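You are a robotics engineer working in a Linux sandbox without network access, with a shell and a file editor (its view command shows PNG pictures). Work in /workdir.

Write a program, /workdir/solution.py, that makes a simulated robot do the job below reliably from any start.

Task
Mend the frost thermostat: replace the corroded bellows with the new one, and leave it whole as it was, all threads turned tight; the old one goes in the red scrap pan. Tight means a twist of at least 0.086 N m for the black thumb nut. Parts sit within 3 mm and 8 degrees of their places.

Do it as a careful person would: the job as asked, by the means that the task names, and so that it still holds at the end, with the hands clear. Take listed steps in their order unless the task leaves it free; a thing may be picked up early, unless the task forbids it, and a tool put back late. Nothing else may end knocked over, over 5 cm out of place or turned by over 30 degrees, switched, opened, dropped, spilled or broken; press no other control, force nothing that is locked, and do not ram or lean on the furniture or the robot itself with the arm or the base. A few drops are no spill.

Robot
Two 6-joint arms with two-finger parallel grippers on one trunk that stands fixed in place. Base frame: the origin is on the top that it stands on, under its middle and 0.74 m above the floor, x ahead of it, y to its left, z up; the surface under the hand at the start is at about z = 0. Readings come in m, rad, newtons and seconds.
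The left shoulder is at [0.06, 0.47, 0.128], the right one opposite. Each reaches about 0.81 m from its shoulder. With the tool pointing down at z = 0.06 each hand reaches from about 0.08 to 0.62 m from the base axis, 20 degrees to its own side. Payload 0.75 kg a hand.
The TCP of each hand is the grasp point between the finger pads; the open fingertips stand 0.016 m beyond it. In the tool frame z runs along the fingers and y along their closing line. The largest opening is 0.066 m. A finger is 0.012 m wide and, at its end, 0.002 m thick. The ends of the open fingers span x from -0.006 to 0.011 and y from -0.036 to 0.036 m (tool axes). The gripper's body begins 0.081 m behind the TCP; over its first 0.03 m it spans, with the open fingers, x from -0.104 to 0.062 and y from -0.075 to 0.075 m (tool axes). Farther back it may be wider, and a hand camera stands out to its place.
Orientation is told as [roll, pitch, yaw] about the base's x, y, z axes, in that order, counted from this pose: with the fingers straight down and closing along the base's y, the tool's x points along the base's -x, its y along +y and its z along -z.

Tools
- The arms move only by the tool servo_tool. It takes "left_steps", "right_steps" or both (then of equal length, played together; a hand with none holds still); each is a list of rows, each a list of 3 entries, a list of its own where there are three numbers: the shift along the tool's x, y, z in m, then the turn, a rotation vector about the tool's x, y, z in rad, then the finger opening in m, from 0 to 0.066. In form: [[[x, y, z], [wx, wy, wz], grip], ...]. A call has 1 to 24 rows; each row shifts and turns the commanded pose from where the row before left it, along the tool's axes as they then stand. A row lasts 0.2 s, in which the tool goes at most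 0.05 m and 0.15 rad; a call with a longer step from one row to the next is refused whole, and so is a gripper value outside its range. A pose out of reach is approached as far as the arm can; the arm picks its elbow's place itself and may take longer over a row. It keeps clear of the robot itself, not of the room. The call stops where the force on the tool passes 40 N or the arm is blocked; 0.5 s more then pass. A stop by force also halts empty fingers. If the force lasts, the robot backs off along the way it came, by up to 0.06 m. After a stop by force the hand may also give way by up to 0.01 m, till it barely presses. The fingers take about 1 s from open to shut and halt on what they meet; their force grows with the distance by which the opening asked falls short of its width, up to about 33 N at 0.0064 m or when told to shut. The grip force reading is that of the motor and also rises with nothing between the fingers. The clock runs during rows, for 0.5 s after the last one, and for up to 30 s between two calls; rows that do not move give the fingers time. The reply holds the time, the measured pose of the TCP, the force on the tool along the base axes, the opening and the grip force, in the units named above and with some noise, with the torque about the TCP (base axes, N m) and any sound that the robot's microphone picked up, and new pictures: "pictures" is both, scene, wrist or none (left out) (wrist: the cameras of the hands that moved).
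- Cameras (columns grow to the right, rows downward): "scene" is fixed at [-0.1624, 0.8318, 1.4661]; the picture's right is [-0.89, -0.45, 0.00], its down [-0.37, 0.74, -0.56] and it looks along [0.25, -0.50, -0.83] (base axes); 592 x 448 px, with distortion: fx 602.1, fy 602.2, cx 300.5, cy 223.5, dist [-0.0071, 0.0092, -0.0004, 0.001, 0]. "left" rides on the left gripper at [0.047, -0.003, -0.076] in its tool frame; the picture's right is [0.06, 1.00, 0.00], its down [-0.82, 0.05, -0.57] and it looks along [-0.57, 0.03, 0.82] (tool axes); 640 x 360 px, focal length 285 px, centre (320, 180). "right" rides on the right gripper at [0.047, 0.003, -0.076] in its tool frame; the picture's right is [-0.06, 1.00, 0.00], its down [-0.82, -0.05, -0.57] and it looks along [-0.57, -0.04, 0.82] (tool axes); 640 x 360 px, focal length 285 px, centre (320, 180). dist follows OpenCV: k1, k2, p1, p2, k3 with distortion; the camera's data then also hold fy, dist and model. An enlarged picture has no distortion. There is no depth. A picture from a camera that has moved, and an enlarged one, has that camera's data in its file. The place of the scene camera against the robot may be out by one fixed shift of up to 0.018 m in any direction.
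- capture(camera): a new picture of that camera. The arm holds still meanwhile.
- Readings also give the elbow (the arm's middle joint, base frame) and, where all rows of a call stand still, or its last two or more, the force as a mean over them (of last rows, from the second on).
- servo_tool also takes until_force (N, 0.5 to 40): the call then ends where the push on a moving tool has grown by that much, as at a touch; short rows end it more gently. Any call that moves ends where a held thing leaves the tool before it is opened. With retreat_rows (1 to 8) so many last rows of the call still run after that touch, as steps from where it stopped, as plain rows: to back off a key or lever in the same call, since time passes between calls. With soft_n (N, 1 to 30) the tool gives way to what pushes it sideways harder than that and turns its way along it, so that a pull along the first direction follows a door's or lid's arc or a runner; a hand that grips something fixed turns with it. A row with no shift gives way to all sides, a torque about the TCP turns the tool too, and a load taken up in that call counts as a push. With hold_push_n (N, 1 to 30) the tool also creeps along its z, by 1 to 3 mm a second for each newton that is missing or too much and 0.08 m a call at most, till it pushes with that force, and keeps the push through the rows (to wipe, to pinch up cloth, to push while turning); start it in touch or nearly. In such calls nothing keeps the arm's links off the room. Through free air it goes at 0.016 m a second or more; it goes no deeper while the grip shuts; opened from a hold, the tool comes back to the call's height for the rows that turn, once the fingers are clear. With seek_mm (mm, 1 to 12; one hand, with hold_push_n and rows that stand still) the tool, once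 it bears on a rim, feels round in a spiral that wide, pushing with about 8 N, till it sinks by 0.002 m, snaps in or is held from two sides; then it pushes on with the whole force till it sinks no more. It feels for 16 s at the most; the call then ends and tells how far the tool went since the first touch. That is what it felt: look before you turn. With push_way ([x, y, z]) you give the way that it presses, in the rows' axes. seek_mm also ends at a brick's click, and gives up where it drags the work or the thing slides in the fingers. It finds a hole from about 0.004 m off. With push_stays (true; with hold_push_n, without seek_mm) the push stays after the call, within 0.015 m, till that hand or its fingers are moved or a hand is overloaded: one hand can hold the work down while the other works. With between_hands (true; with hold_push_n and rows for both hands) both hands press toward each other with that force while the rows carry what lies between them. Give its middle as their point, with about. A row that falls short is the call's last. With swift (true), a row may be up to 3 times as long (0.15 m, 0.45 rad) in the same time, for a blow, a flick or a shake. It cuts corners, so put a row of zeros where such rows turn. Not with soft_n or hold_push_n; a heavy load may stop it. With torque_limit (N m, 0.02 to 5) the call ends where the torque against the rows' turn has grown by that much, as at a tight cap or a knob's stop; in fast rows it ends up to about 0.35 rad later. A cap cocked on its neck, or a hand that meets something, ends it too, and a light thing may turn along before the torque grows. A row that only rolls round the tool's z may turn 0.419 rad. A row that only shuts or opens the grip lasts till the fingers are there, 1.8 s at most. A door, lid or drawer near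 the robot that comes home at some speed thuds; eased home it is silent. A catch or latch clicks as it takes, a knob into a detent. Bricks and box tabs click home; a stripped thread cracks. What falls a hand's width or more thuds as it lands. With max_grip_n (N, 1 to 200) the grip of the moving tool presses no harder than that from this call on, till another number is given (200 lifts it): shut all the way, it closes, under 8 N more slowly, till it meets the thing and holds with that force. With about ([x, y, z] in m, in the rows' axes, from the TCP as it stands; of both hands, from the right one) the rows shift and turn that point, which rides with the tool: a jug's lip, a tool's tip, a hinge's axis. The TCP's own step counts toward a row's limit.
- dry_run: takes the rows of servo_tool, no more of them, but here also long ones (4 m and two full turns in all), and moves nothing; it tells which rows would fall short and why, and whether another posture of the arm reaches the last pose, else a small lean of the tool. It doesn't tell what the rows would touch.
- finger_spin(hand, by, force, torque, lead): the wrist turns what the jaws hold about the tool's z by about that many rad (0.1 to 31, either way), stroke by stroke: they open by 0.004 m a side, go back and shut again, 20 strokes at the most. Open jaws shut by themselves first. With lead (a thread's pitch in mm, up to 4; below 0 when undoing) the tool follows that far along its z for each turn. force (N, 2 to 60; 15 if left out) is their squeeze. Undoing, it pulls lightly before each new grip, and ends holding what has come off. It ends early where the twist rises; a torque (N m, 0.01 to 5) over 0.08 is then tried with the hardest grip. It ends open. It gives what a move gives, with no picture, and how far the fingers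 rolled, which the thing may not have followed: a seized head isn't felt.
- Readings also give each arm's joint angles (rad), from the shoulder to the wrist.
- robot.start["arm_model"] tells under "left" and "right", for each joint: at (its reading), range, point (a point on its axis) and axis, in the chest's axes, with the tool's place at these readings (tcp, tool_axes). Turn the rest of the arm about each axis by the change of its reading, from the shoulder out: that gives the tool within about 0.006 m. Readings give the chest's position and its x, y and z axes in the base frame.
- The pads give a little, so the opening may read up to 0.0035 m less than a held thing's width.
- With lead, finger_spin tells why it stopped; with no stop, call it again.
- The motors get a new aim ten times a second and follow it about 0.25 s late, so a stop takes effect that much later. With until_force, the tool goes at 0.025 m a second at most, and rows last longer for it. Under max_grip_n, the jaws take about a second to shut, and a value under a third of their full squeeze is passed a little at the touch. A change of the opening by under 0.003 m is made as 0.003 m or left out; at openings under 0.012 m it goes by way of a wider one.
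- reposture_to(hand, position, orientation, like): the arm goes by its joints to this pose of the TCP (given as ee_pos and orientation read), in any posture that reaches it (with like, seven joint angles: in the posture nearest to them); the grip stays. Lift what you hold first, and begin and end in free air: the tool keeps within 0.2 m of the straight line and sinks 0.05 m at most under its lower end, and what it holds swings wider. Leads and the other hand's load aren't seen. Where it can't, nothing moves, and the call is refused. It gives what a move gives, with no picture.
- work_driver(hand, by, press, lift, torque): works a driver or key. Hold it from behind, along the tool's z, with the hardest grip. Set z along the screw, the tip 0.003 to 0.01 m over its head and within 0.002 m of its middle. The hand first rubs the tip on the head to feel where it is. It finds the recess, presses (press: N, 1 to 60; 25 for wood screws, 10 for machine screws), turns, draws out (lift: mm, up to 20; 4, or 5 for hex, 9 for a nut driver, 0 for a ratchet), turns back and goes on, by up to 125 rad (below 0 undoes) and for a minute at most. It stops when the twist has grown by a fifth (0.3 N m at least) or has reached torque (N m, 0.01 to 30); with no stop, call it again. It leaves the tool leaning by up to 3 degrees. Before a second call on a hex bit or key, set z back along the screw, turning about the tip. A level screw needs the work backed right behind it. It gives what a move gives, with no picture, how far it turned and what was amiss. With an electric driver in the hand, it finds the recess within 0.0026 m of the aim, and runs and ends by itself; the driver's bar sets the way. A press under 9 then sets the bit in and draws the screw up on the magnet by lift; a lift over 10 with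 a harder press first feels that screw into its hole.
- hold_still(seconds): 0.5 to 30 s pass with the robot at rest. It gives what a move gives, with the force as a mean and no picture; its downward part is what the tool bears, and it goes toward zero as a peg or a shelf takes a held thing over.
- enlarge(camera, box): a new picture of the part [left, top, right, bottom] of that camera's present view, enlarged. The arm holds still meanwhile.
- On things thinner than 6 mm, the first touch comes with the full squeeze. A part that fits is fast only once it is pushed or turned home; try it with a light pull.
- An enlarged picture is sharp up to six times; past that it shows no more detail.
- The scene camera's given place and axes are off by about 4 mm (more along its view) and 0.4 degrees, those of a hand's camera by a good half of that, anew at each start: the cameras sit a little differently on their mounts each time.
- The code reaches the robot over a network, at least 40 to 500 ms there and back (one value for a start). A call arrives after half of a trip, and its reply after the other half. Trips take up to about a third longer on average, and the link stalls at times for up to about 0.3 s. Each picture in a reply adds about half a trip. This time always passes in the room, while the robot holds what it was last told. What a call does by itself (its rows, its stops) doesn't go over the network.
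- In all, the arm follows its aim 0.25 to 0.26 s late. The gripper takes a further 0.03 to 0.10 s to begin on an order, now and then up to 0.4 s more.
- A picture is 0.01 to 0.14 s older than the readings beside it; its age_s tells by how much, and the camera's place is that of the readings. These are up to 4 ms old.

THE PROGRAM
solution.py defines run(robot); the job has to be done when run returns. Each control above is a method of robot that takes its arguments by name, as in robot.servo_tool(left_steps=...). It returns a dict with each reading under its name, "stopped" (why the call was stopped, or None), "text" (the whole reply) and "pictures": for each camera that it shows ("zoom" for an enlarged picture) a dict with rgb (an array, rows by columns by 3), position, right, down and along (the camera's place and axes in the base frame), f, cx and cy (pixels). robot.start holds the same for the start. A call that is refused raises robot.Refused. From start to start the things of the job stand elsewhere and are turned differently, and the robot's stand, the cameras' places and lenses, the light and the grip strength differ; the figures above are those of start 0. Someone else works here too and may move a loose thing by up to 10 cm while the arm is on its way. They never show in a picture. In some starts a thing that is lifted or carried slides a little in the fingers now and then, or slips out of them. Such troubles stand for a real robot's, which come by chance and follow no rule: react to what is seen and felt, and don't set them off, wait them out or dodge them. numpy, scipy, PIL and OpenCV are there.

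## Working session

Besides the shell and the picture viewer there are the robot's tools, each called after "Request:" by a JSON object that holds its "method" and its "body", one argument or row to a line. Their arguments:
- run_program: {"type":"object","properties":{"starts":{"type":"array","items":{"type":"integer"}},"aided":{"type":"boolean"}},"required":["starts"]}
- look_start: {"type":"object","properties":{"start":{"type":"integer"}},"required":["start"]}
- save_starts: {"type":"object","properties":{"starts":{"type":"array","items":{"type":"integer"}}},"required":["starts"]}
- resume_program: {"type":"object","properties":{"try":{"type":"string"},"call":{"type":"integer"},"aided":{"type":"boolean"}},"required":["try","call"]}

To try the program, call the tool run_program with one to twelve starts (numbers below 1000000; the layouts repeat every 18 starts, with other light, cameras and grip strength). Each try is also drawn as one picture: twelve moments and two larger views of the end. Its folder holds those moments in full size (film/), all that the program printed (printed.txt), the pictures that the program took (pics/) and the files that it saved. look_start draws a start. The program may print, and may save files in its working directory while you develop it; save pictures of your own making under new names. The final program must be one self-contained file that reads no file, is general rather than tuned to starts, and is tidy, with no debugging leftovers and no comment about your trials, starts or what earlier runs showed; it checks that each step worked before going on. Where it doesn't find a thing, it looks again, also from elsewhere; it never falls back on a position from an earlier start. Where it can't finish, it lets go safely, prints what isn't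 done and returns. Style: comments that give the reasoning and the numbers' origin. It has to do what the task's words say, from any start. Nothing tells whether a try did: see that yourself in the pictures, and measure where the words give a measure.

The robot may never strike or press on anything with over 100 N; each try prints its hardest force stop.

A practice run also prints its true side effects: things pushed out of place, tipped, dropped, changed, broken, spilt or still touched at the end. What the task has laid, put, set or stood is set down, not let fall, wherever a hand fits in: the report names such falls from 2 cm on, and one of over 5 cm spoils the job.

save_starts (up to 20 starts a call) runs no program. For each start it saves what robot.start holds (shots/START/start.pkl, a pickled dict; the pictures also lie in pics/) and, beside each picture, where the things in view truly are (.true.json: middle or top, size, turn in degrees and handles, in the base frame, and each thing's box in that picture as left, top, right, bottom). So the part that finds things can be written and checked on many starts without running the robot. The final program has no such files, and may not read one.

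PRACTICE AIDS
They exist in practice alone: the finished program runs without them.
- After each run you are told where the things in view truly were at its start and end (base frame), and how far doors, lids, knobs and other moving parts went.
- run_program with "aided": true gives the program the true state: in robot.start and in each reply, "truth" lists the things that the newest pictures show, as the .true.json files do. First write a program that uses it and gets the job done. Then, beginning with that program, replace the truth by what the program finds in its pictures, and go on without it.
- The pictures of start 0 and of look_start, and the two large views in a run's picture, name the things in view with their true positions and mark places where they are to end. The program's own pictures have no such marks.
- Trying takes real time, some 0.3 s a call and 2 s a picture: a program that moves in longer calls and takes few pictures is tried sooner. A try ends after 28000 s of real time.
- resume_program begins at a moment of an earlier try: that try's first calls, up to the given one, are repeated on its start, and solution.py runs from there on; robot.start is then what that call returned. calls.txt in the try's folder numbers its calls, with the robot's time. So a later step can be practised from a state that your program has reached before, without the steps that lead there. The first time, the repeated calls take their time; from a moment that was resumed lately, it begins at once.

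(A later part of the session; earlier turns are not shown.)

```bash
cd /workdir; cat src/60_job.py
```

```text
# ---------------------------------------------------------------- the job

TURN = 2 * np.pi
FLAT = TURN / 8          # the nut grips like an octagon, whose corners lie along the plate when it is tight
OTHER_END = pose(rot([np.pi, 0, 0]), (0, 0, 9.9 * MM))       # of a nut
LEGIBLE = 35 * DEG       # on a knob that leans further the figures are not read
# The widths are what the fingers read on each part. The hollow bellows is held lightly, the rest with the full squeeze.
BELLOWS_GRIPS = [Grip(36.8, 7, 45, 15, middle=13), Grip(12.5, 9, 30, 15, (0, 180), (0,)).by_faces(12.5)]
BRIDGE_GRIPS = [Grip(23.2, 8.5, 35, 200, (90, 270), (0, 12, 24, -12), middle=15.5),
                Grip(7, -2, 30, 200, (0, 180), (0, 20, -20), (24, -24)).by_faces(4, (0, 180))]
NUT_GRIPS = [Grip(14.2, 3, 30, 200, range(0, 360, 45), (0,), pad=0, middle=4.8), Grip(8.7, -2, 25, 200, (0, 180), (0,)).by_faces(5),
             Grip(14.2, 1.5, 25, 200, tilts=(10, 22, 34, 46, -10, -22, -34))]       # from beside something tall
COVER_GRIPS = [Grip(55.3, 25, 62, 200, (0, 180), (0, 15, 30, 45, -15, -30), (6, -6, 18, -18, 30, 42))]
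KNOB_GRIPS = [Grip(31, 5, 30, 200, tilts=(0, 12, 24, 36, 46, -12, -24), middle=11, steep=(52, 65, 78)),
              Grip(18, 2, 35, 200, (0, 180), (0,)).by_faces(9.5),
              Grip(41.3, 0, 30, 200, tilts=(), middle=3, steep=range(108, 181, 12))]      # from below, by its skirt
PLATE_GRIPS = [Grip(55.3, 2.5, 45, 200, (0, 180), (0, 15, 30, -15, -30), (-10, 10, 30, -30))]
SPINDLE_GRIP = Grip(4.6, 28.3, 25, 200, tilts=(0, 15, 30, 45, -15, -30))


class Job(Worker):
    def __init__(self, robot):
        on_its_side, upside_down = [(0, 90, 0)], [(0, 180, 0)]
        self.plate = Thing("thermostat", PLATE, PLATE_GRIPS, look_alike=180)
        self.old, self.new = (Thing(name, solids, BELLOWS_GRIPS, clear=42, is_round=True, home=shift(AXIS, 0, 11), topples=topples)
                              for name, solids, topples in (("corroded bellows", OLD_BELLOWS, on_its_side),
                                                            ("new bellows", NEW_BELLOWS, on_its_side + upside_down)))
        self.bridge = Thing("bridge", BRIDGE, BRIDGE_GRIPS, clear=24, look_alike=180, home=shift(AXIS, 0, 33), topples=[(90, 0, 0), (109, 0, 0)])
        self.nuts = [Thing("thumb nut", NUT, NUT_GRIPS, clear=16, is_round=True, home=shift(x, 0, 41) @ flat(0, 0, FLAT / 2), topples=on_its_side)
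                     for x in STUDS]
        self.cover = Thing("cover", COVER, COVER_GRIPS, clear=66, look_alike=180, home=shift(0, 0, 10))
        self.knob = Thing("knob", KNOB, KNOB_GRIPS, clear=20, is_round=True, home=shift(AXIS, 0, 58), topples=[(0, 111, 0)] + upside_down)
        self.tray, self.pan = Thing("spares tray", SPARES_TRAY, margin=4, look_alike=90), Thing("scrap pan", SCRAP_PAN, margin=4, look_alike=90)
        self.leaflet, card = Thing("leaflet", PROP, margin=15), Thing("card", CARD, margin=15)
        foot, post = Thing("post's foot", POST_FOOT, margin=10), Thing("post", POST, margin=10)
        parts = [self.old, self.bridge, self.cover, self.knob, *self.nuts]
        super().__init__(robot, [self.plate, *parts, self.new, self.tray, self.pan, self.leaflet, card, foot, post])
        for part in parts:
            self.put(part, self.plate, part.home, FITTED)
        self.put(card, self.leaflet, CARD_PLACE, RIGID)
        self.put(foot, None, np.eye(4), RIGID)
        self.put(post, foot, POST_PLACE, RIGID)
        foot.loose = False
        self.turns_up = {nut: 0.0 for nut in self.nuts}      # from tight
        self.stiff = set()                                   # the nuts that do not turn under a light press
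        self.snapped = []                                    # the push fits that have been pressed home again
        self.silent = set()                                  # those that have been pressed without a snap
        self.origin = self.bench = None                      # where the thermostat belongs, and where it is worked on
        self.dial = Dial()

    # ---- finding the things

    def survey(self):
        for arm in self.arms:
            # Back along its own length the arm meets nothing, wherever the things stand.
            arm.stride(np.r_[arm.q[0], arm.rest[1:5], arm.q[5]], arm.rest, speed=0.15)
        wanted, scene, evidence = (self.plate, self.tray, self.pan), self.picture(self.scene), 0
        for station in range(len(self.arms[0].lookouts)):
            for arm in self.arms if station else ():
                arm.stride(arm.lookouts[station])
            pictures = [scene] + [self.picture(arm.camera) for arm in self.arms]
            for thing in wanted:
                if thing.local is not None or self.locate(thing, pictures[station > 0:], np.array([0.15, 0]), 0.55):
                    for picture in pictures[station > 0:]:
                        self.observe(picture, self.family(thing), 0.72)
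            evidence = self.find_leaflet(pictures, evidence)
            if all(thing.local is not None for thing in wanted):
                break
        for thing in wanted:
            if thing.local is None and not self.search(thing, np.array([0.2, 0]), (0.35,)):
                raise Trouble("the %s is not to be found" % thing.name)

    def find_leaflet(self, pictures, evidence):
        def faces_robot(places):
            return np.cos(np.arctan2(places[:, 1], places[:, 0] - 0.1) - places[:, 2] - np.pi / 2) > 0.6

        fit, T = self.candidates(self.leaflet, pictures, np.array([0.15, 0]), 0.7, allowed=faces_robot)[0]
        if fit > max(evidence, 0.4):
            self.put(self.leaflet, None, T, STANDING + spread(15, 0, 0, 3))
            for picture in pictures:
                self.observe(picture, self.family(self.leaflet))
        return max(fit, evidence)

    def circle(self, arm):
        """Look at the thermostat from three unlike sides, and yield each picture."""
        def novelty(T):
            return min((norm(gap(S, T)[3:]) + 3 * norm((S - T)[:3, 2]) for S in seen), default=0)

        self.retire(arm.other)
        seen = []
        for _ in range(3):
            views = self.viewpoints(arm, apply(self.plate.T, [0, 0, 0.05]), 0.19)
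            if views:
                seen.append(min(views, key=lambda view: view[0] - novelty(view[1]))[1])
                self.travel(arm, arm.reach(seen[-1]), OPEN)
                yield self.look(arm, self.plate)

    def inspect(self):
        """See the things from close by. Views from unlike sides show how each camera and each joint is off."""
        for arm in self.arms:
            list(self.circle(arm))
        self.origin = self.bench = self.plate.T
        arm = self.bring_camera(self.tray.T[:3, 3], 0.24)
        if arm:
            self.look(arm, self.tray)
        if not self.search(self.new, self.tray.T[:2, 3], (0.08, 0.2)):
            raise Trouble("the %s is not to be found" % self.new.name)

    def look(self, arm, thing, reach=29):
        """Any look at the knob also serves to learn its setting, or later to read it; mostly within half the figures' spacing."""
        picture, knob = super().look(arm, thing), self.knob
        if knob.parent is thing.root is self.plate and not self.snapped:
            self.dial.learn(picture, knob, self.things)
        elif (knob.parent is arm or knob.parent is None and thing is knob) and tilt_of(knob.T) < LEGIBLE:
            knob.local = knob.local @ flat(0, 0, self.dial.read(reach, picture, knob, self.things))
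        return picture

    def is_home(self, part):
        """A nut cannot lie that near its stud without being on it, if only on the tip."""
        off = inv(self.plate.T @ part.home) @ part.T
        aside, up, tilt = (6, 11, 20) if part in self.nuts else (2.5, 3.5, 5)
        return (norm(off[:2, 3]) < aside * MM and -3 * MM < off[2, 3] < up * MM and tilt_of(off) < tilt * DEG
                and (part.is_round or abs(yaw_of(off)) < 5 * DEG))

    def fit_on(self, part):
        """From now on the part rides with the plate, turned as it is."""
        turn = yaw_of(inv(self.plate.T @ part.home) @ part.T) * part.is_round
        height = np.clip(self.turns_up.get(part, 0), 0, THREAD) * PITCH
        self.put(part, self.plate, part.home @ flat(0, 0, turn, height), FITTED)

    def find_again(self, thing):
        before, was_on = thing.T, thing.parent is self.plate
        found = super().find_again(thing)
        if found and thing in self.nuts and thing.T[:3, 2] @ before[:3, 2] < -0.5:
            thing.local = thing.local @ OTHER_END        # its ends look alike, and it will hardly have swapped them
        arm = found and thing is self.knob and tilt_of(thing.T) < LEGIBLE and self.bring_camera(thing.T[:3, 3], 0.14)
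        if arm:
            self.look(arm, thing, 180)       # it may have turned by any angle
        if found and thing is self.plate and self.origin is not None:
            # The hands can only have swung it about a stud. If neither has stayed, someone has given it a new place.
            if min(norm(((thing.T - before) @ nut.home)[:2, 3]) for nut in self.nuts) > 25 * MM:
                self.origin, self.bench = (thing.T @ inv(before) @ T for T in (self.origin, self.bench))
        elif found and thing.home is not None and self.is_home(thing):
            if thing in self.nuts and not was_on:
                self.turns_up[thing] = THREAD
            self.fit_on(thing)
        return found

    # ---- moving the whole thermostat

    def supposing(self, T, cost):
        """What cost() would be with the thermostat standing at T."""
        before, self.plate.local = self.plate.local, T
        try:
            return cost() if self.room_at(self.plate, T) > 5 * MM else np.inf
        finally:
            self.plate.local = before

    def slide(self, goal):
        """Slide the thermostat to a goal, by its cover if that is on. Tells if a hand could do that."""
        part = self.cover if self.cover.parent is self.plate else self.plate
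        grip = part.grip
        ways = [(cost + self.supposing(goal, lambda: self.strain(arm, part.T @ G, grip.opening, grip.rise)), arm, G)
                for cost, arm, G in self.holds(part, grip)]
        cost, arm, G = min(ways, key=lambda way: way[0], default=(np.inf, None, None))
        if cost == np.inf:
            return False
        self.reach_round(arm, part, G, grip)
        self.shut_on(arm, part, grip)
        start, step = arm.T, gap(arm.T, goal @ inv(self.plate.T) @ arm.T)
        held = inv(start) @ self.plate.T
        arm.stride(*[arm.angles_for(raised(moved(start, part * step), mm)) for part, mm in ((0.3, 1), (0.7, 1), (1, -1))], speed=0.03, free=False)
        self.plate.local = arm.T @ held
        self.stand(self.plate, spread(3, 0, 0, 2))
        self.leave(arm)
        self.look(arm, self.plate)
        return True

    def with_room(self, plan, limit):
        """The outcome of plan(), which begins with its cost. If that is over the limit, a place close by may suit better."""
        outcome = plan()
        for distance in (35, 80) if outcome[0] > limit else ():
            places = [flat(*(self.origin[:2, 3] + rot([0, 0, turn * FLAT])[:2, 0] * distance * MM), yaw_of(self.origin)) for turn in range(8)]
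            cost, place = min(((self.supposing(T, lambda: plan()[0]), T) for T in places + [self.origin]), key=lambda way: way[0])
            if cost < outcome[0] - 3 and self.slide(place):
                self.bench, outcome = place, plan()
            if outcome[0] < np.inf:
                break
        return outcome

    def put_back(self):
        """The work may have moved the thermostat; more than a little of that is undone."""
        for _ in range(3):
            off = inv(self.origin) @ self.plate.T
            if norm(off[:2, 3]) < 20 * MM and abs(yaw_of(off)) < 12 * DEG:
                return
            step = gap(self.plate.T, self.origin)
            if not any(self.slide(moved(self.plate.T, part * step)) for part in (1, 0.6, 0.3)):
                raise Trouble("the %s cannot be moved back" % self.plate.name)

    # ---- pulling off the push fits

    def hold_cover_and(self, thing, grip, pull):
        """One hand on the cover and the other on a part above it. Returns the arms in that order."""
        def plan():
            cost, *holds = self.two_holds(self.cover, thing, grip, pull, 5 * MM * min(self.tries, 3))
            return cost + sum(self.remoteness(nut) for nut in self.nuts), *holds

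        cost, first, H, G = self.with_room(plan, 12)
        if cost == np.inf:
            raise Trouble("two hands cannot get at the %s" % self.plate.name)
        for arm, part, hold, its_grip in ((first, self.cover, H, self.cover.grip), (first.other, thing, G, grip)):
            self.reach_round(arm, part, hold, its_grip)
            self.shut_on(arm, part, its_grip)
        return first, first.other

    def pull_off(self, arm, thing):
        """The thermostat stands loose, so the other hand presses down a little harder than this one pulls."""
        holder = arm.other
        self.take(arm, thing)
        angles, holder_angles, start, arm.heard, holder.heard = arm.q, holder.q, (arm.T - holder.T)[2, 3], "", ""
        for force in range(6, 31, 4):        # friction adds some 7 N to the reading, and at 40 N the robot stops
            stopped = holder.push([0, 0, -min(force + 4, 25)], holder_angles) or arm.push([0, 0, force], angles)
            print("   pull", force, arm.force, holder.force, ((arm.T - holder.T)[2, 3] - start) / MM, arm.width, holder.width)  # DEV
            free = "pop" in arm.heard + holder.heard or (arm.T - holder.T)[2, 3] - start > 2.5 * MM
            if free or stopped:
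                break
        arm.push([0, 0, 0])
        holder.push([0, 0, 0])
        if not free:
            self.fit_on(thing)
            raise Trouble("the %s does not come off" % thing.name)

    def take_off_knob(self):
        if self.knob.parent is self.plate:
            holder, arm = self.hold_cover_and(self.knob, self.knob.grip, -18)
            self.pull_off(arm, self.knob)
            self.rise(arm, self.knob.clear)
            self.lay_aside(self.knob)
            self.retire(arm)
            self.leave(holder)
        self.lay_aside(self.knob)

    def take_off_cover(self):
        if self.cover.parent is self.plate:
            arm, holder = self.hold_cover_and(self.bridge, SPINDLE_GRIP, 18)
            self.pull_off(arm, self.cover)
            self.leave(holder)
            self.retire(holder)
            self.rise(arm, self.cover.clear - self.above(self.cover))
        self.lay_aside(self.cover)

    def lay_aside(self, thing):
        """Bring a part to the bare table, from its place or from wherever it has fallen."""
        if thing.parent not in self.arms and (thing in self.lost or self.room_at(thing, flat(*thing.T[:2, 3], yaw_of(thing.T))) < 3 * MM):
            self.pick(thing)
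        if thing.parent in self.arms:
            self.park(thing.parent, thing.T[:2, 3])
< truncated lines 261-308 >
        angle = arm.roll_angle - roll
        self.turns_up[nut] -= angle / TURN
        self.fit_on(nut)
        self.follow(arm, nut, angle)
        swing = wrap(yaw_of(inv(start) @ self.plate.T) + angle / 2) - angle / 2
        self.turns_up[nut] -= swing / TURN
        swung = abs(swing) > 8 * DEG
        self.bench = self.plate.T if swung else self.bench
        nut.local = nut.local @ flat(0, 0, yaw_of(inv(nut.T) @ arm.T) + np.pi)
        print("   stroke %.2f" % self.turns_up[nut], arm.force, arm.torque, (inv(nut.T) @ arm.T)[:3, 3] / MM, "%.4f" % arm.width, "strayed", strayed[:2] / MM, swing / DEG)  # DEV
        return bool(stopped) or swung

    def follow(self, arm, nut, angle):
        """See where the thermostat is after a stroke; it may have swung along about the stud by any part of the angle."""
        stud, doubt = self.plate.T @ nut.home, spread(1.5, 0, 0, 2)
        self.loosen(self.plate, doubt)
        with suppress(Trouble):
            return self.look(arm, nut)
        picture, swings = self.picture(arm.camera), -np.sign(angle) * np.arange(-20 * DEG, abs(angle) + 20 * DEG, 10 * DEG)
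        guesses = [Guess(0, stud @ flat(0, 0, swing) @ inv(nut.home), STANDING + 4 * doubt, picture) for swing in swings]
        self.put(self.plate, None, self.rank(self.plate, guesses, 0.1)[0].T, STANDING + doubt)
        self.lost.remove(self.plate)
        return self.look(arm, nut)

    def comes_away(self, arm, part):
        """Lift a part a little and see whether the thermostat stays behind. If not, lower it again."""
        arm.push([0, 0, 0])
        start, place, standing = arm.T, part.local, self.plate.T
        self.take(arm, part)
        for height in (12, 26):
            arm.settle(raised(start, height), 1.5, 3, free=False)
            self.check_hold(arm)
            # The picture is fitted from both guesses: that the thermostat hangs from the hand, and that it stands.
            picture, fits = self.picture(arm.camera), []
            for T, doubt in ((arm.T @ inv(start) @ standing, spread(2, 1, 2, 2)), (standing, STANDING + spread(1.5, 0, 0, 1.5))):
                self.put(self.plate, None, T, doubt)
                fits.append(self.fit(picture, self.family(self.plate), unseen=0.8).share)
            print("   lift %.2f %.2f" % tuple(fits), (arm.T - start)[2, 3] / MM)  # DEV
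            if abs(fits[1] - fits[0]) > 0.2 and max(fits) > 0.7:
                break
        if fits[1] > max(fits[0] - 0.1, 0.55):
            return True
        self.put(part, self.plate, place, FITTED)
        self.loosen(self.plate, spread(2, 0, 0, 3))
        arm.settle(start, 1, 3, free=False)
        return False

    def unscrew(self, nut):
        if nut.parent is self.plate:
            self.turn_off(nut, *self.strokes(nut))
        with suppress(Hidden):       # a nut that has rolled under the bridge must wait till that is off
            self.lay_aside(nut)

    def turn_off(self, nut, arm, low, high):
        stuck = int(not 0.1 < self.turns_up[nut] < THREAD - 0.3)
        for _ in range(60):
            if stuck and self.turns_up[nut] > THREAD - 0.3:
                # A nut that has been let go on the stud's tip catches again, and has to be turned on before it turns off.
                self.grip_nut(arm, nut, low, high)
                self.turns_up[nut], stuck = THREAD, 0
                self.twist(arm, nut, min(high - arm.roll_angle, np.pi), 6, torque_limit=0.12)
            self.grip_nut(arm, nut, high, low)
            stroke, to_go = arm.roll_angle - low, (THREAD - self.turns_up[nut]) * TURN
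            # So the thread is made to end in the middle of a stroke.
            stroke = to_go - stroke / 2 if 0.7 * stroke < to_go < 1.3 * stroke else min(stroke, max(to_go, 0) + np.pi)
            # The table holds about 0.14 N m under a press of 6 N, and twice that under 22 N.
            press, limit = (22, 0.25) if stuck or nut in self.stiff else (6, 0.12)
            held = self.twist(arm, nut, -min(stroke, FLAT if stuck else TURN), press, torque_limit=limit)
            stuck = stuck + 1 if held else 0
            if held:
                self.stiff.add(nut)
            if self.turns_up[nut] > THREAD - 0.3 * held and self.comes_away(arm, nut):
                self.stiff.discard(nut)
                return
            if stuck > 4:
                break
        raise Trouble("the %s does not come off" % nut.name)

    def screw_on(self, nut):
        if nut.parent is not self.plate:
            self.insert(nut, 8.5)
            self.turns_up[nut] = THREAD
            self.fit_on(nut)
        arm, low, high = self.strokes(nut)
        sticks = stops = 0
        sunk = threaded = False
        for _ in range(70):
            if arm.opening > 0 or sunk or arm.roll_angle > high - (FLAT if stops == 0 else FLAT / 3):
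                self.grip_nut(arm, nut, low, high)
            if self.turns_up[nut] > 0.45:
                sticks += self.twist(arm, nut, min(high - arm.roll_angle, (self.turns_up[nut] - 0.35) * TURN), 6, torque_limit=0.12)
            else:
                # A stop comes a quarter second late, hence the slow rows. Two stops running at well over 0.086 N m: it is tight.
                stopped = self.twist(arm, nut, min(high - arm.roll_angle, 39 * DEG), 12, step=1.8 * DEG, torque_limit=0.14)
                stops = stops + 1 if stopped else 0
            # Upside down it takes no thread. It drops to the bridge, and the fingertips with it, or else it turns on and on.
            sunk, overdue = (inv(nut.T) @ arm.T)[2, 3] < (TIP + 0.4) * MM, self.turns_up[nut] < -0.6
            if (sunk or overdue) and not threaded:
                if self.comes_away(arm, nut):
                    nut.local = nut.local @ OTHER_END
                    break
                threaded, stops = True, 0
            if stops == 2:
                self.leave(arm)
                self.look(arm, nut)
                return
            if sticks == 3:                      # it is cocked on the thread: off with it, and anew
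                self.turn_off(nut, arm, low, high)
                break
            if overdue:                          # it has taken the thread late
                self.turns_up[nut] = 0.45
        raise Trouble("the %s does not get tight" % nut.name)

    # ---- the bellows

    def scrap_old(self):
        while not (self.old.parent is None and (np.abs(inv(self.pan.T) @ self.old.T)[:3, 3] < [0.05, 0.05, 0.024]).all()):
            arm, goal = self.fetch(self.old, self.turns(self.old, self.pan.T @ shift(z=TRAY_FLOOR)))
            in_pan = inv(self.pan.T) @ goal
            self.travel(arm, arm.reach(raised(goal @ inv(self.old.local), 45)))
            self.look(arm, self.pan)
            self.set_down(arm, flat(*(self.pan.T @ in_pan)[:2, 3], yaw_of(goal), TRAY_FLOOR * MM), TRAY_FLOOR * MM)

    def clear_plate(self):
        for part in [self.new] * (self.new.parent is not None) + self.nuts:
            self.lay_aside(part)

    # ---- putting it together

    def align(self, arm, thing, home):
        """Bring a part over its place on the plate, going by pictures that show both."""
        def target():
            return raised(self.plate.T @ home @ inv(thing.local), thing.clear)

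        def edges_in_view(T):
            shapes = [(part.solids, inv(T @ arm.camera.local) @ part.T) for part in self.family(self.plate)]
            return sum(len(picture.edges(shapes + [(thing.solids, inv(arm.camera.local) @ thing.local)], i)[0]) for i in range(len(shapes)))

        # The part hides much of the plate, so look first from the side that shows most for the least way.
        self.retire(arm.other)
        picture, frame, views = self.look(arm, thing), flat(0, 0, yaw_of(target())), []
        for aside in [(0, 0), (-15, 0), (-30, 0), (40, 0), (0, 35), (0, -35), (0, 65), (0, -65)]:
            T = pose(None, (frame @ shift(*aside))[:3, 3]) @ target()
            if arm.reach(T) is not None and self.gaps(arm, [arm.reach(T)], arm.width, True).min() > 0:
                views.append((edges_in_view(T) / (1 + norm(aside) / 60), T))
        self.travel(arm, arm.reach(max(views, key=lambda view: view[0], default=(0, target()))[1]))
        self.look(arm, self.plate)
        if norm(gap(arm.T, target())[:2]) > 8 * MM:
            self.travel(arm, arm.reach(target()))
        arm.settle(target(), 1.0, 3)
        self.look(arm, self.plate)

    def above(self, thing):
        """How many mm a part is above its place."""
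        return (inv(self.plate.T) @ thing.T - thing.home)[2, 3] / MM

    def insert(self, thing, entry):
        """Start a part on its studs, seat or spindle, which it meets `entry` mm above its place. Returns the arm."""
        goal = self.plate.T @ thing.home
        arm, goal = self.fetch(thing, [goal] if thing is self.knob else self.turns(thing, goal))     # the knob keeps its setting
        home = inv(self.plate.T) @ goal
        self.align(arm, thing, home)
        for miss in range(9):
            # The holes leave about 1.3 mm of play. After a miss, try a little further out each time, all round.
            aside = flat(0, 0, 2.4 * miss) @ shift(0.2 * miss) @ flat(0, 0, -2.4 * miss)
            arm.come_down(raised(self.plate.T @ home @ aside @ inv(thing.local), entry + 3), 0.6)
            arm.go_on(self.above(thing) - entry + 6)
            if arm.force[2] > 9:      # in free air it reads up to 7 N; a touch may have cocked the part in the fingers
                self.loosen(thing, 4 * self.play_of(thing))
                if thing is self.knob:       # it has hardly any play, but slides in from 1 mm off when rocked
                    arm.rock(thing.T[:3, 3], 1.8 * DEG)
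            self.check_hold(arm)
            self.look(arm, self.plate)
            print("   insert", (inv(self.plate.T @ home) @ thing.T)[:3, 3] / MM, rotvec((inv(self.plate.T @ home) @ thing.T)[:3, :3]) / DEG, "F", arm.force)  # DEV
            if self.above(thing) < entry - 2:
                return arm
            self.rise(arm, 5)
        self.rise(arm, thing.clear - self.above(thing))
        self.park(arm, self.plate.T[:2, 3])
        raise Trouble("the %s does not go on" % thing.name)

    def seat(self, part, entry):
        """Set a part in its place, let go, and see that it has stayed there."""
        if part.parent is self.plate:
            return
        arm = self.insert(part, entry)
        arm.go_on(self.above(part) + 4)
        print("   seated", self.above(part), arm.force)  # DEV
        self.fit_on(part)
        self.leave(arm)
        if not self.sits(part, self.look(arm, part)):
            self.put(part, None, part.T, STANDING)
            raise self.miss(part)

    def sits(self, part, picture):
        """Does the picture show a loose part in its place?"""
        self.loosen(part, spread(2, 2, 3, 2))
        sits = self.observe(picture, [part], 0.4) and self.is_home(part)
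        print("   placed", part.name, sits, "%.2f" % self.share, (inv(part.home) @ part.local)[:3, 3] / MM, rotvec((inv(part.home) @ part.local)[:3, :3]) / DEG)  # DEV
        self.fit_on(part)
        return sits

    def check_inside(self):
        unsure = [self.new, self.bridge]
        for arm in sorted(self.arms, key=lambda arm: norm((arm.T - self.plate.T)[:3, 3])):
            for picture in self.circle(arm):
                unsure = [part for part in unsure if not self.sits(part, picture)]
                if not unsure:
                    return
        raise Hidden("the %s is not to be seen in its place" % unsure[0].name)

    def press_on(self, thing, entry):
        if thing.parent is self.plate and thing in self.snapped:
            return
        for arm in self.arms:
            arm.heard = ""
        if thing.parent is self.plate:
            arm = self.grasp(thing)
        else:
            arm = self.insert(thing, entry)
            arm.go_on(self.above(thing) + 2)
            if self.above(thing) > entry - 4 and arm.force[2] > 9:
                raise Trouble("the %s does not go on" % thing.name)
        angles = arm.q
        # The robot stops at a reading of 40 N, which friction lets it reach at about 32. More takes a brief, brisk push.
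        for force in (6, 11, 16, 21, 26, 31, 45):
            if "snap" in arm.heard:
                break
            arm.push([0, 0, -force], angles, 0.02 if force < 40 else 0.1)
            print("   press", force, self.above(thing), arm.force, arm.heard)  # DEV
        self.fit_on(thing)
        # With no snap heard it is looked at and pressed once more, and then tried with a light pull.
        if "snap" not in arm.heard and thing not in self.silent:
            self.silent.add(thing)
            self.put(thing, None, thing.T, STANDING)
            raise self.miss(thing)
        if "snap" not in arm.heard and self.comes_away(arm, thing):
            self.silent.discard(thing)
            raise Trouble("the %s does not snap home" % thing.name)
        self.snapped.append(thing)
        self.leave(arm)
        self.look(arm, thing)

    def steps(self):
        return [("find the things", self.survey), ("see them from close by", self.inspect),
                ("take off the knob", self.take_off_knob), ("take off the cover", self.take_off_cover),
                ("undo one nut", lambda: self.unscrew(self.nuts[0])), ("undo the other nut", lambda: self.unscrew(self.nuts[1])),
                ("take off the bridge", lambda: self.lay_aside(self.bridge)), ("put the old bellows in the pan", self.scrap_old),
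                ("clear the plate", self.clear_plate), ("seat the new bellows", lambda: self.seat(self.new, 7)),
                ("put the bridge back", lambda: self.seat(self.bridge, 15)), ("screw on one nut", lambda: self.screw_on(self.nuts[0])),
                ("screw on the other nut", lambda: self.screw_on(self.nuts[1])), ("check the inside", self.check_inside),
                ("put the cover back", lambda: self.press_on(self.cover, 11)), ("put the knob back", lambda: self.press_on(self.knob, 9.2)),
                ("leave the thermostat where it stood", self.put_back)]


def run(robot):
    job = Job(robot)
    steps, setbacks = job.steps(), 0
    try:
        while steps:
            try:
                job.attempt(steps[0][1])
                steps.pop(0)
            except Trouble:
                # A nut may have rolled under the bridge, or the bellows has jumped from its seat: take it apart and begin anew.
                if setbacks == 2 or job.new.parent is not job.plate or job.cover.parent is job.plate:
                    raise
                job.attempt(job.stand_down)
                steps, setbacks = job.steps()[4:], setbacks + 1
        print("The thermostat is mended.")
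    except Trouble as trouble:
        print("Stopped because %s. Not done: %s." % (trouble, "; ".join(what for what, _ in steps)))
    try:
        job.attempt(job.stand_down)
    except Trouble as trouble:
        print("The hands are not clear, because %s." % trouble)
```

```bash
cd /workdir; ls runs/082_start625 | head -20; ls runs/082_start625 | grep "v_09[12]\|v_13[45]"; cat dev/mont.py; cat dev/hook.py
```

```text
calls.txt
dev.txt
film
film.png
log.pkl
pics
printed.txt
solution.py
start.pkl
state_0.pkl
state_1.pkl
state_10.pkl
state_11.pkl
state_12.pkl
state_13.pkl
state_14.pkl
state_15.pkl
state_16.pkl
state_17.pkl
state_2.pkl
v_091_left.jpg
v_092_left.jpg
v_134_left.jpg
v_135_left.jpg
import sys
from PIL import Image, ImageDraw
# usage: mont.py out cols [scale] files...
out=sys.argv[1]; cols=int(sys.argv[2]); sc=float(sys.argv[3]); fs=sys.argv[4:]
ims=[Image.open(f).convert('RGB') for f in fs]
ims=[i.resize((int(i.width*sc),int(i.height*sc)),Image.LANCZOS) for i in ims]
w=max(i.width for i in ims);h=max(i.height for i in ims)
W=Image.new('RGB',(w*cols,h*((len(ims)+cols-1)//cols)))
for k,i in enumerate(ims):
    ImageDraw.Draw(i).text((3,3),fs[k].split('/')[-1],fill=(255,255,0))
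    W.paste(i,((k%cols)*w,(k//cols)*h))
W.save(out)


# ================================================================ DEV HOOKS
import pickle, time, sys, traceback
np.set_printoptions(precision=2, suppress=True, linewidth=200)
import builtins
DEVLOG = [None]


def print(*a, **k):
    a = [F(x, 2 if np.abs(x).max() < 1 else 1) if isinstance(x, (np.ndarray, float, np.floating)) else x for x in a]
    builtins.print(*a, file=DEVLOG[0] or sys.stdout, flush=True)


def F(v, n=1):
    return ",".join("%.*f" % (n, x) for x in np.ravel(v))


TRUE_NAMES = {"thermostat": "thermostat wall plate", "cover": "vented cover", "knob": "temperature knob", "bridge": "switch bridge"}


class Spy:
    def __init__(self, robot):
        self.robot, self.start, self.Refused, self.n, self.truth, self.t = robot, robot.start, robot.Refused, 0, [], 0

    def __getattr__(self, name):
        def call(**kw):
            r = getattr(self.robot, name)(**kw)
            self.n += 1; self.reply = r
            self.t = r.get("t", self.t)
            if r.get("truth"): self.truth = r["truth"]
            if r.get("pictures"): self.last = r
            if r.get("stopped") or "heard" in r["text"] or "as far as" in r["text"] or name in ("reposture_to", "finger_spin") or "seek_mm" in kw:
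                print("   [%d]" % self.n, name, r.get("stopped"), "|", " | ".join(l for l in r["text"].split("\n") if not l.startswith(("left", "right", "chest", "t:")))[:400])
            return r
        return call


def state_of(job):
    for arm in job.arms: arm.hold_of = next((i + 100 * k for i, t in enumerate(job.all_things) for k, g in enumerate(list(t.grips) + [g.narrow for g in t.grips]) if g is arm.hold), -1) if arm.hold else None
    ix = lambda n: None if n is None else job.nodes.index(n)
    return dict(P=job.P.copy(), nodes=[{k: getattr(n, k) for k in ("aim", "ease", "ease_doubt", "offset", "opening", "told_opening", "seen_at", "q", "width", "hold_of", "astray")} if n in job.arms
                                       else (ix(n.parent), n.local) for n in job.nodes], turns=[job.turns_up[n] for n in job.nuts],
                more=dict(origin=job.origin, bench=job.bench, dial=dict(job.dial.__dict__), snapped=[ix(n) for n in job.snapped], lost=[ix(n) for n in job.lost]))


def restore(job, d):
    job.P = d["P"].copy(); job.turns_up = dict(zip(job.nuts, d.get("turns", (0, 0))))
    for n, s in zip(job.nodes, d["nodes"]):
        if n in job.arms:
            n.__dict__.update(s); i = s.get("hold_of"); n.told_opening = s.get("told_opening", n.opening)
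            n.hold = None if i is None else SPINDLE_GRIP if i < 0 else (lambda gs: gs + [g.narrow for g in gs])(job.all_things[i % 100].grips)[i // 100]
        else: n.parent, n.local = None if s[0] is None else job.nodes[s[0]], s[1]
    m = d.get("more")
    if m:
        job.origin, job.bench = m["origin"], m["bench"]; job.dial.__dict__.update(m["dial"])
        job.snapped, job.lost = [job.nodes[i] for i in m["snapped"]], [job.nodes[i] for i in m["lost"]]
    else: job.origin = job.bench = job.plate.local


def mark(job, name):
    print("MARK", name, "call", job.robot.n, "t", job.robot.t)
    pickle.dump(dict(state_of(job), call=job.robot.n), open("state_%s.pkl" % name, "wb"))


def true_of(job, thing):
    name = TRUE_NAMES.get(thing.name, thing.name)
    c = [t for t in job.robot.truth if "centre" in t and (t["name"].endswith(name) or name == "thumb nut" and "nut" in t["name"])]
    return min(c, key=lambda t: norm(np.array(t["centre"][:2]) - thing.T[:2, 3])) if c else None


def tl(job):
    print("   truth", [(t["name"].split()[-1], [round(c * 1000) for c in t["centre"]], t["yaw"], t.get("tilt")) for t in job.robot.truth if t["name"] not in ("leaflet", "scrap pan", "red scrap pan", "spares tray")])


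_picture, _observe, _COUNT = World.picture, World.observe, [0]


def picture_(self, camera, zoom_on=None):
    p = _picture(self, camera, zoom_on)
    _COUNT[0] += 1
    p.number = _COUNT[0]
    p.canvas = cv2.resize(p.rgb, None, fx=1.5, fy=1.5, interpolation=cv2.INTER_CUBIC)[..., ::-1].copy()
    cv2.drawContours(p.canvas, cv2.findContours(cv2.resize(p.hidden, None, fx=1.5, fy=1.5), cv2.RETR_LIST, cv2.CHAIN_APPROX_SIMPLE)[0], -1, (255, 128, 0), 1)
    p.path = "v_%03d_%s.jpg" % (p.number, camera.name)
    cv2.imwrite(p.path, p.canvas)
    data = dict(list(self.robot.last["pictures"].values())[0]); data["rgb"] = cv2.imencode(".png", data["rgb"])[1]
    with open("log.pkl", "ab") as f:
        pickle.dump(dict(number=p.number, call=self.robot.n, camera=camera.name, data=data, state=state_of(self), truth=self.robot.truth, zoom=zoom_on is not None), f)
    return p


def observe_(self, picture, group, need=0.6, unseen=0.3):
    before = inv(picture.camera.T) @ group[0].T
    picture.last = None
    result = _observe(self, picture, group, need, unseen); shares = [self.share]
    if need < 1 and picture.last is not None:
        thing, ok = group[0], shares[-1] >= need
        t = true_of(self, thing)
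        d = inv(before) @ inv(picture.camera.T) @ thing.T
        e = "" if t is None else "e %s %.0f" % (F((thing.T[:3, 3] - np.r_[t["centre"][:2], t["foot_top_z"][0]]) * 1000, 0), wrap(yaw_of(thing.T) - t["yaw"] * DEG) / DEG)
        arm = picture.camera.parent
        if ok or need < 0.61:
            print("  p%d c%d %s %s%s %.2f n=%d d=%s %.1f %s" % (picture.number, self.robot.n, picture.camera.name[0], thing.name.split()[-1][:6], "" if ok else " FAIL", shares[-1], len(picture.last[1]),
                  F(d[:3, 3] * 1000), norm(rotvec(d[:3, :3])) / DEG, e))
            at = np.vstack([f[1] for f in picture.last[0]])
            for a, w in zip(at, picture.last[2]):
                cv2.circle(picture.canvas, tuple(int(v) for v in ((a + .5) * 1.5 - .5) * 16), 12, (0, 0, 255) if not ok else (255, 0, 255) if w > .45 else (0, 200, 255), -1, cv2.LINE_AA, 4)
            cv2.imwrite(picture.path, picture.canvas)
    return result


World.picture, World.observe = picture_, observe_


def begin(robot, resume=None):
    spy = Spy(robot)
    if resume is None:
        return Job(spy)
    run_dir, name = resume
    d = pickle.load(open("/workdir/runs/%s/state_%s.pkl" % (run_dir, name), "rb"))
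    spy.start = pickle.load(open("/workdir/runs/%s/start.pkl" % run_dir, "rb"))
    job = Job(spy)
    restore(job, d)
    spy.n = d["call"]
    r = spy.hold_still(seconds=0.5)
    for arm in job.arms: arm.read(r)
    return job


_run = run


def whole(robot):
    """The real run(), with marks."""
    t0, jobs, attempt, steps = time.time(), [], Job.attempt, Job.steps
    pickle.dump(robot.start, open("start.pkl", "wb"))

    def steps_(self):
        out = []
        for i, (what, step) in enumerate(steps(self)):
            f = lambda step=step: step()
            f.tag = i, what
            out.append((what, f))
        return out

    def attempt_(self, step):
        jobs[:] = [self]
        i, what = getattr(step, "tag", (17, "stand down"))
        mark(self, str(i)); print("STEP", i, what, "real %.0f" % (time.time() - t0))
        return attempt(self, step)
    Job.steps, Job.attempt = steps_, attempt_
    try:
        _run(Spy(robot))
        extra(jobs[0])
    except Exception:
        print(traceback.format_exc()); builtins.print("EXC", traceback.format_exc().strip().split("\n")[-1])
    print("END calls", jobs[0].robot.n, "pictures", _COUNT[0], "real %.0f" % (time.time() - t0))
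    text = open("dev.txt").read()
    builtins.print("troubles", text.count("TROUBLE"), [l for l in text.split("\n") if l.startswith(("The ", "Stopped"))])


def run(robot):
    DEVLOG[0] = open("dev.txt", "w")
    if (RESUME, FIRST, LAST) == (None, 0, 99):
        return whole(robot)
    job = begin(robot, RESUME)
    pickle.dump(job.robot.start, open("start.pkl", "wb"))
    t0 = time.time()
    steps = job.steps()
    try:
        for i, (what, step) in enumerate(steps):
            if FIRST <= i < LAST:
                mark(job, str(i)); print("STEP", i, what, "real %.0f" % (time.time() - t0))
                job.attempt(step)
        mark(job, str(min(LAST, len(steps))))
        if LAST >= len(steps): job.attempt(job.stand_down)
        extra(job)
    except Exception:
        print(traceback.format_exc()); builtins.print("EXC", traceback.format_exc().strip().split("\n")[-1])
    print("END calls", job.robot.n, "pictures", _COUNT[0], "real %.0f" % (time.time() - t0))


RESUME, FIRST, LAST = None, 0, 99


def extra(job):
    pass
```

```bash
cd /workdir; R=runs/082_start625; python3 dev/mont.py /tmp/m.png 2 0.8 $R/v_091_left.jpg $R/v_092_left.jpg $R/v_116_left.jpg $R/v_134_left.jpg
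```

```text
(no output)
```

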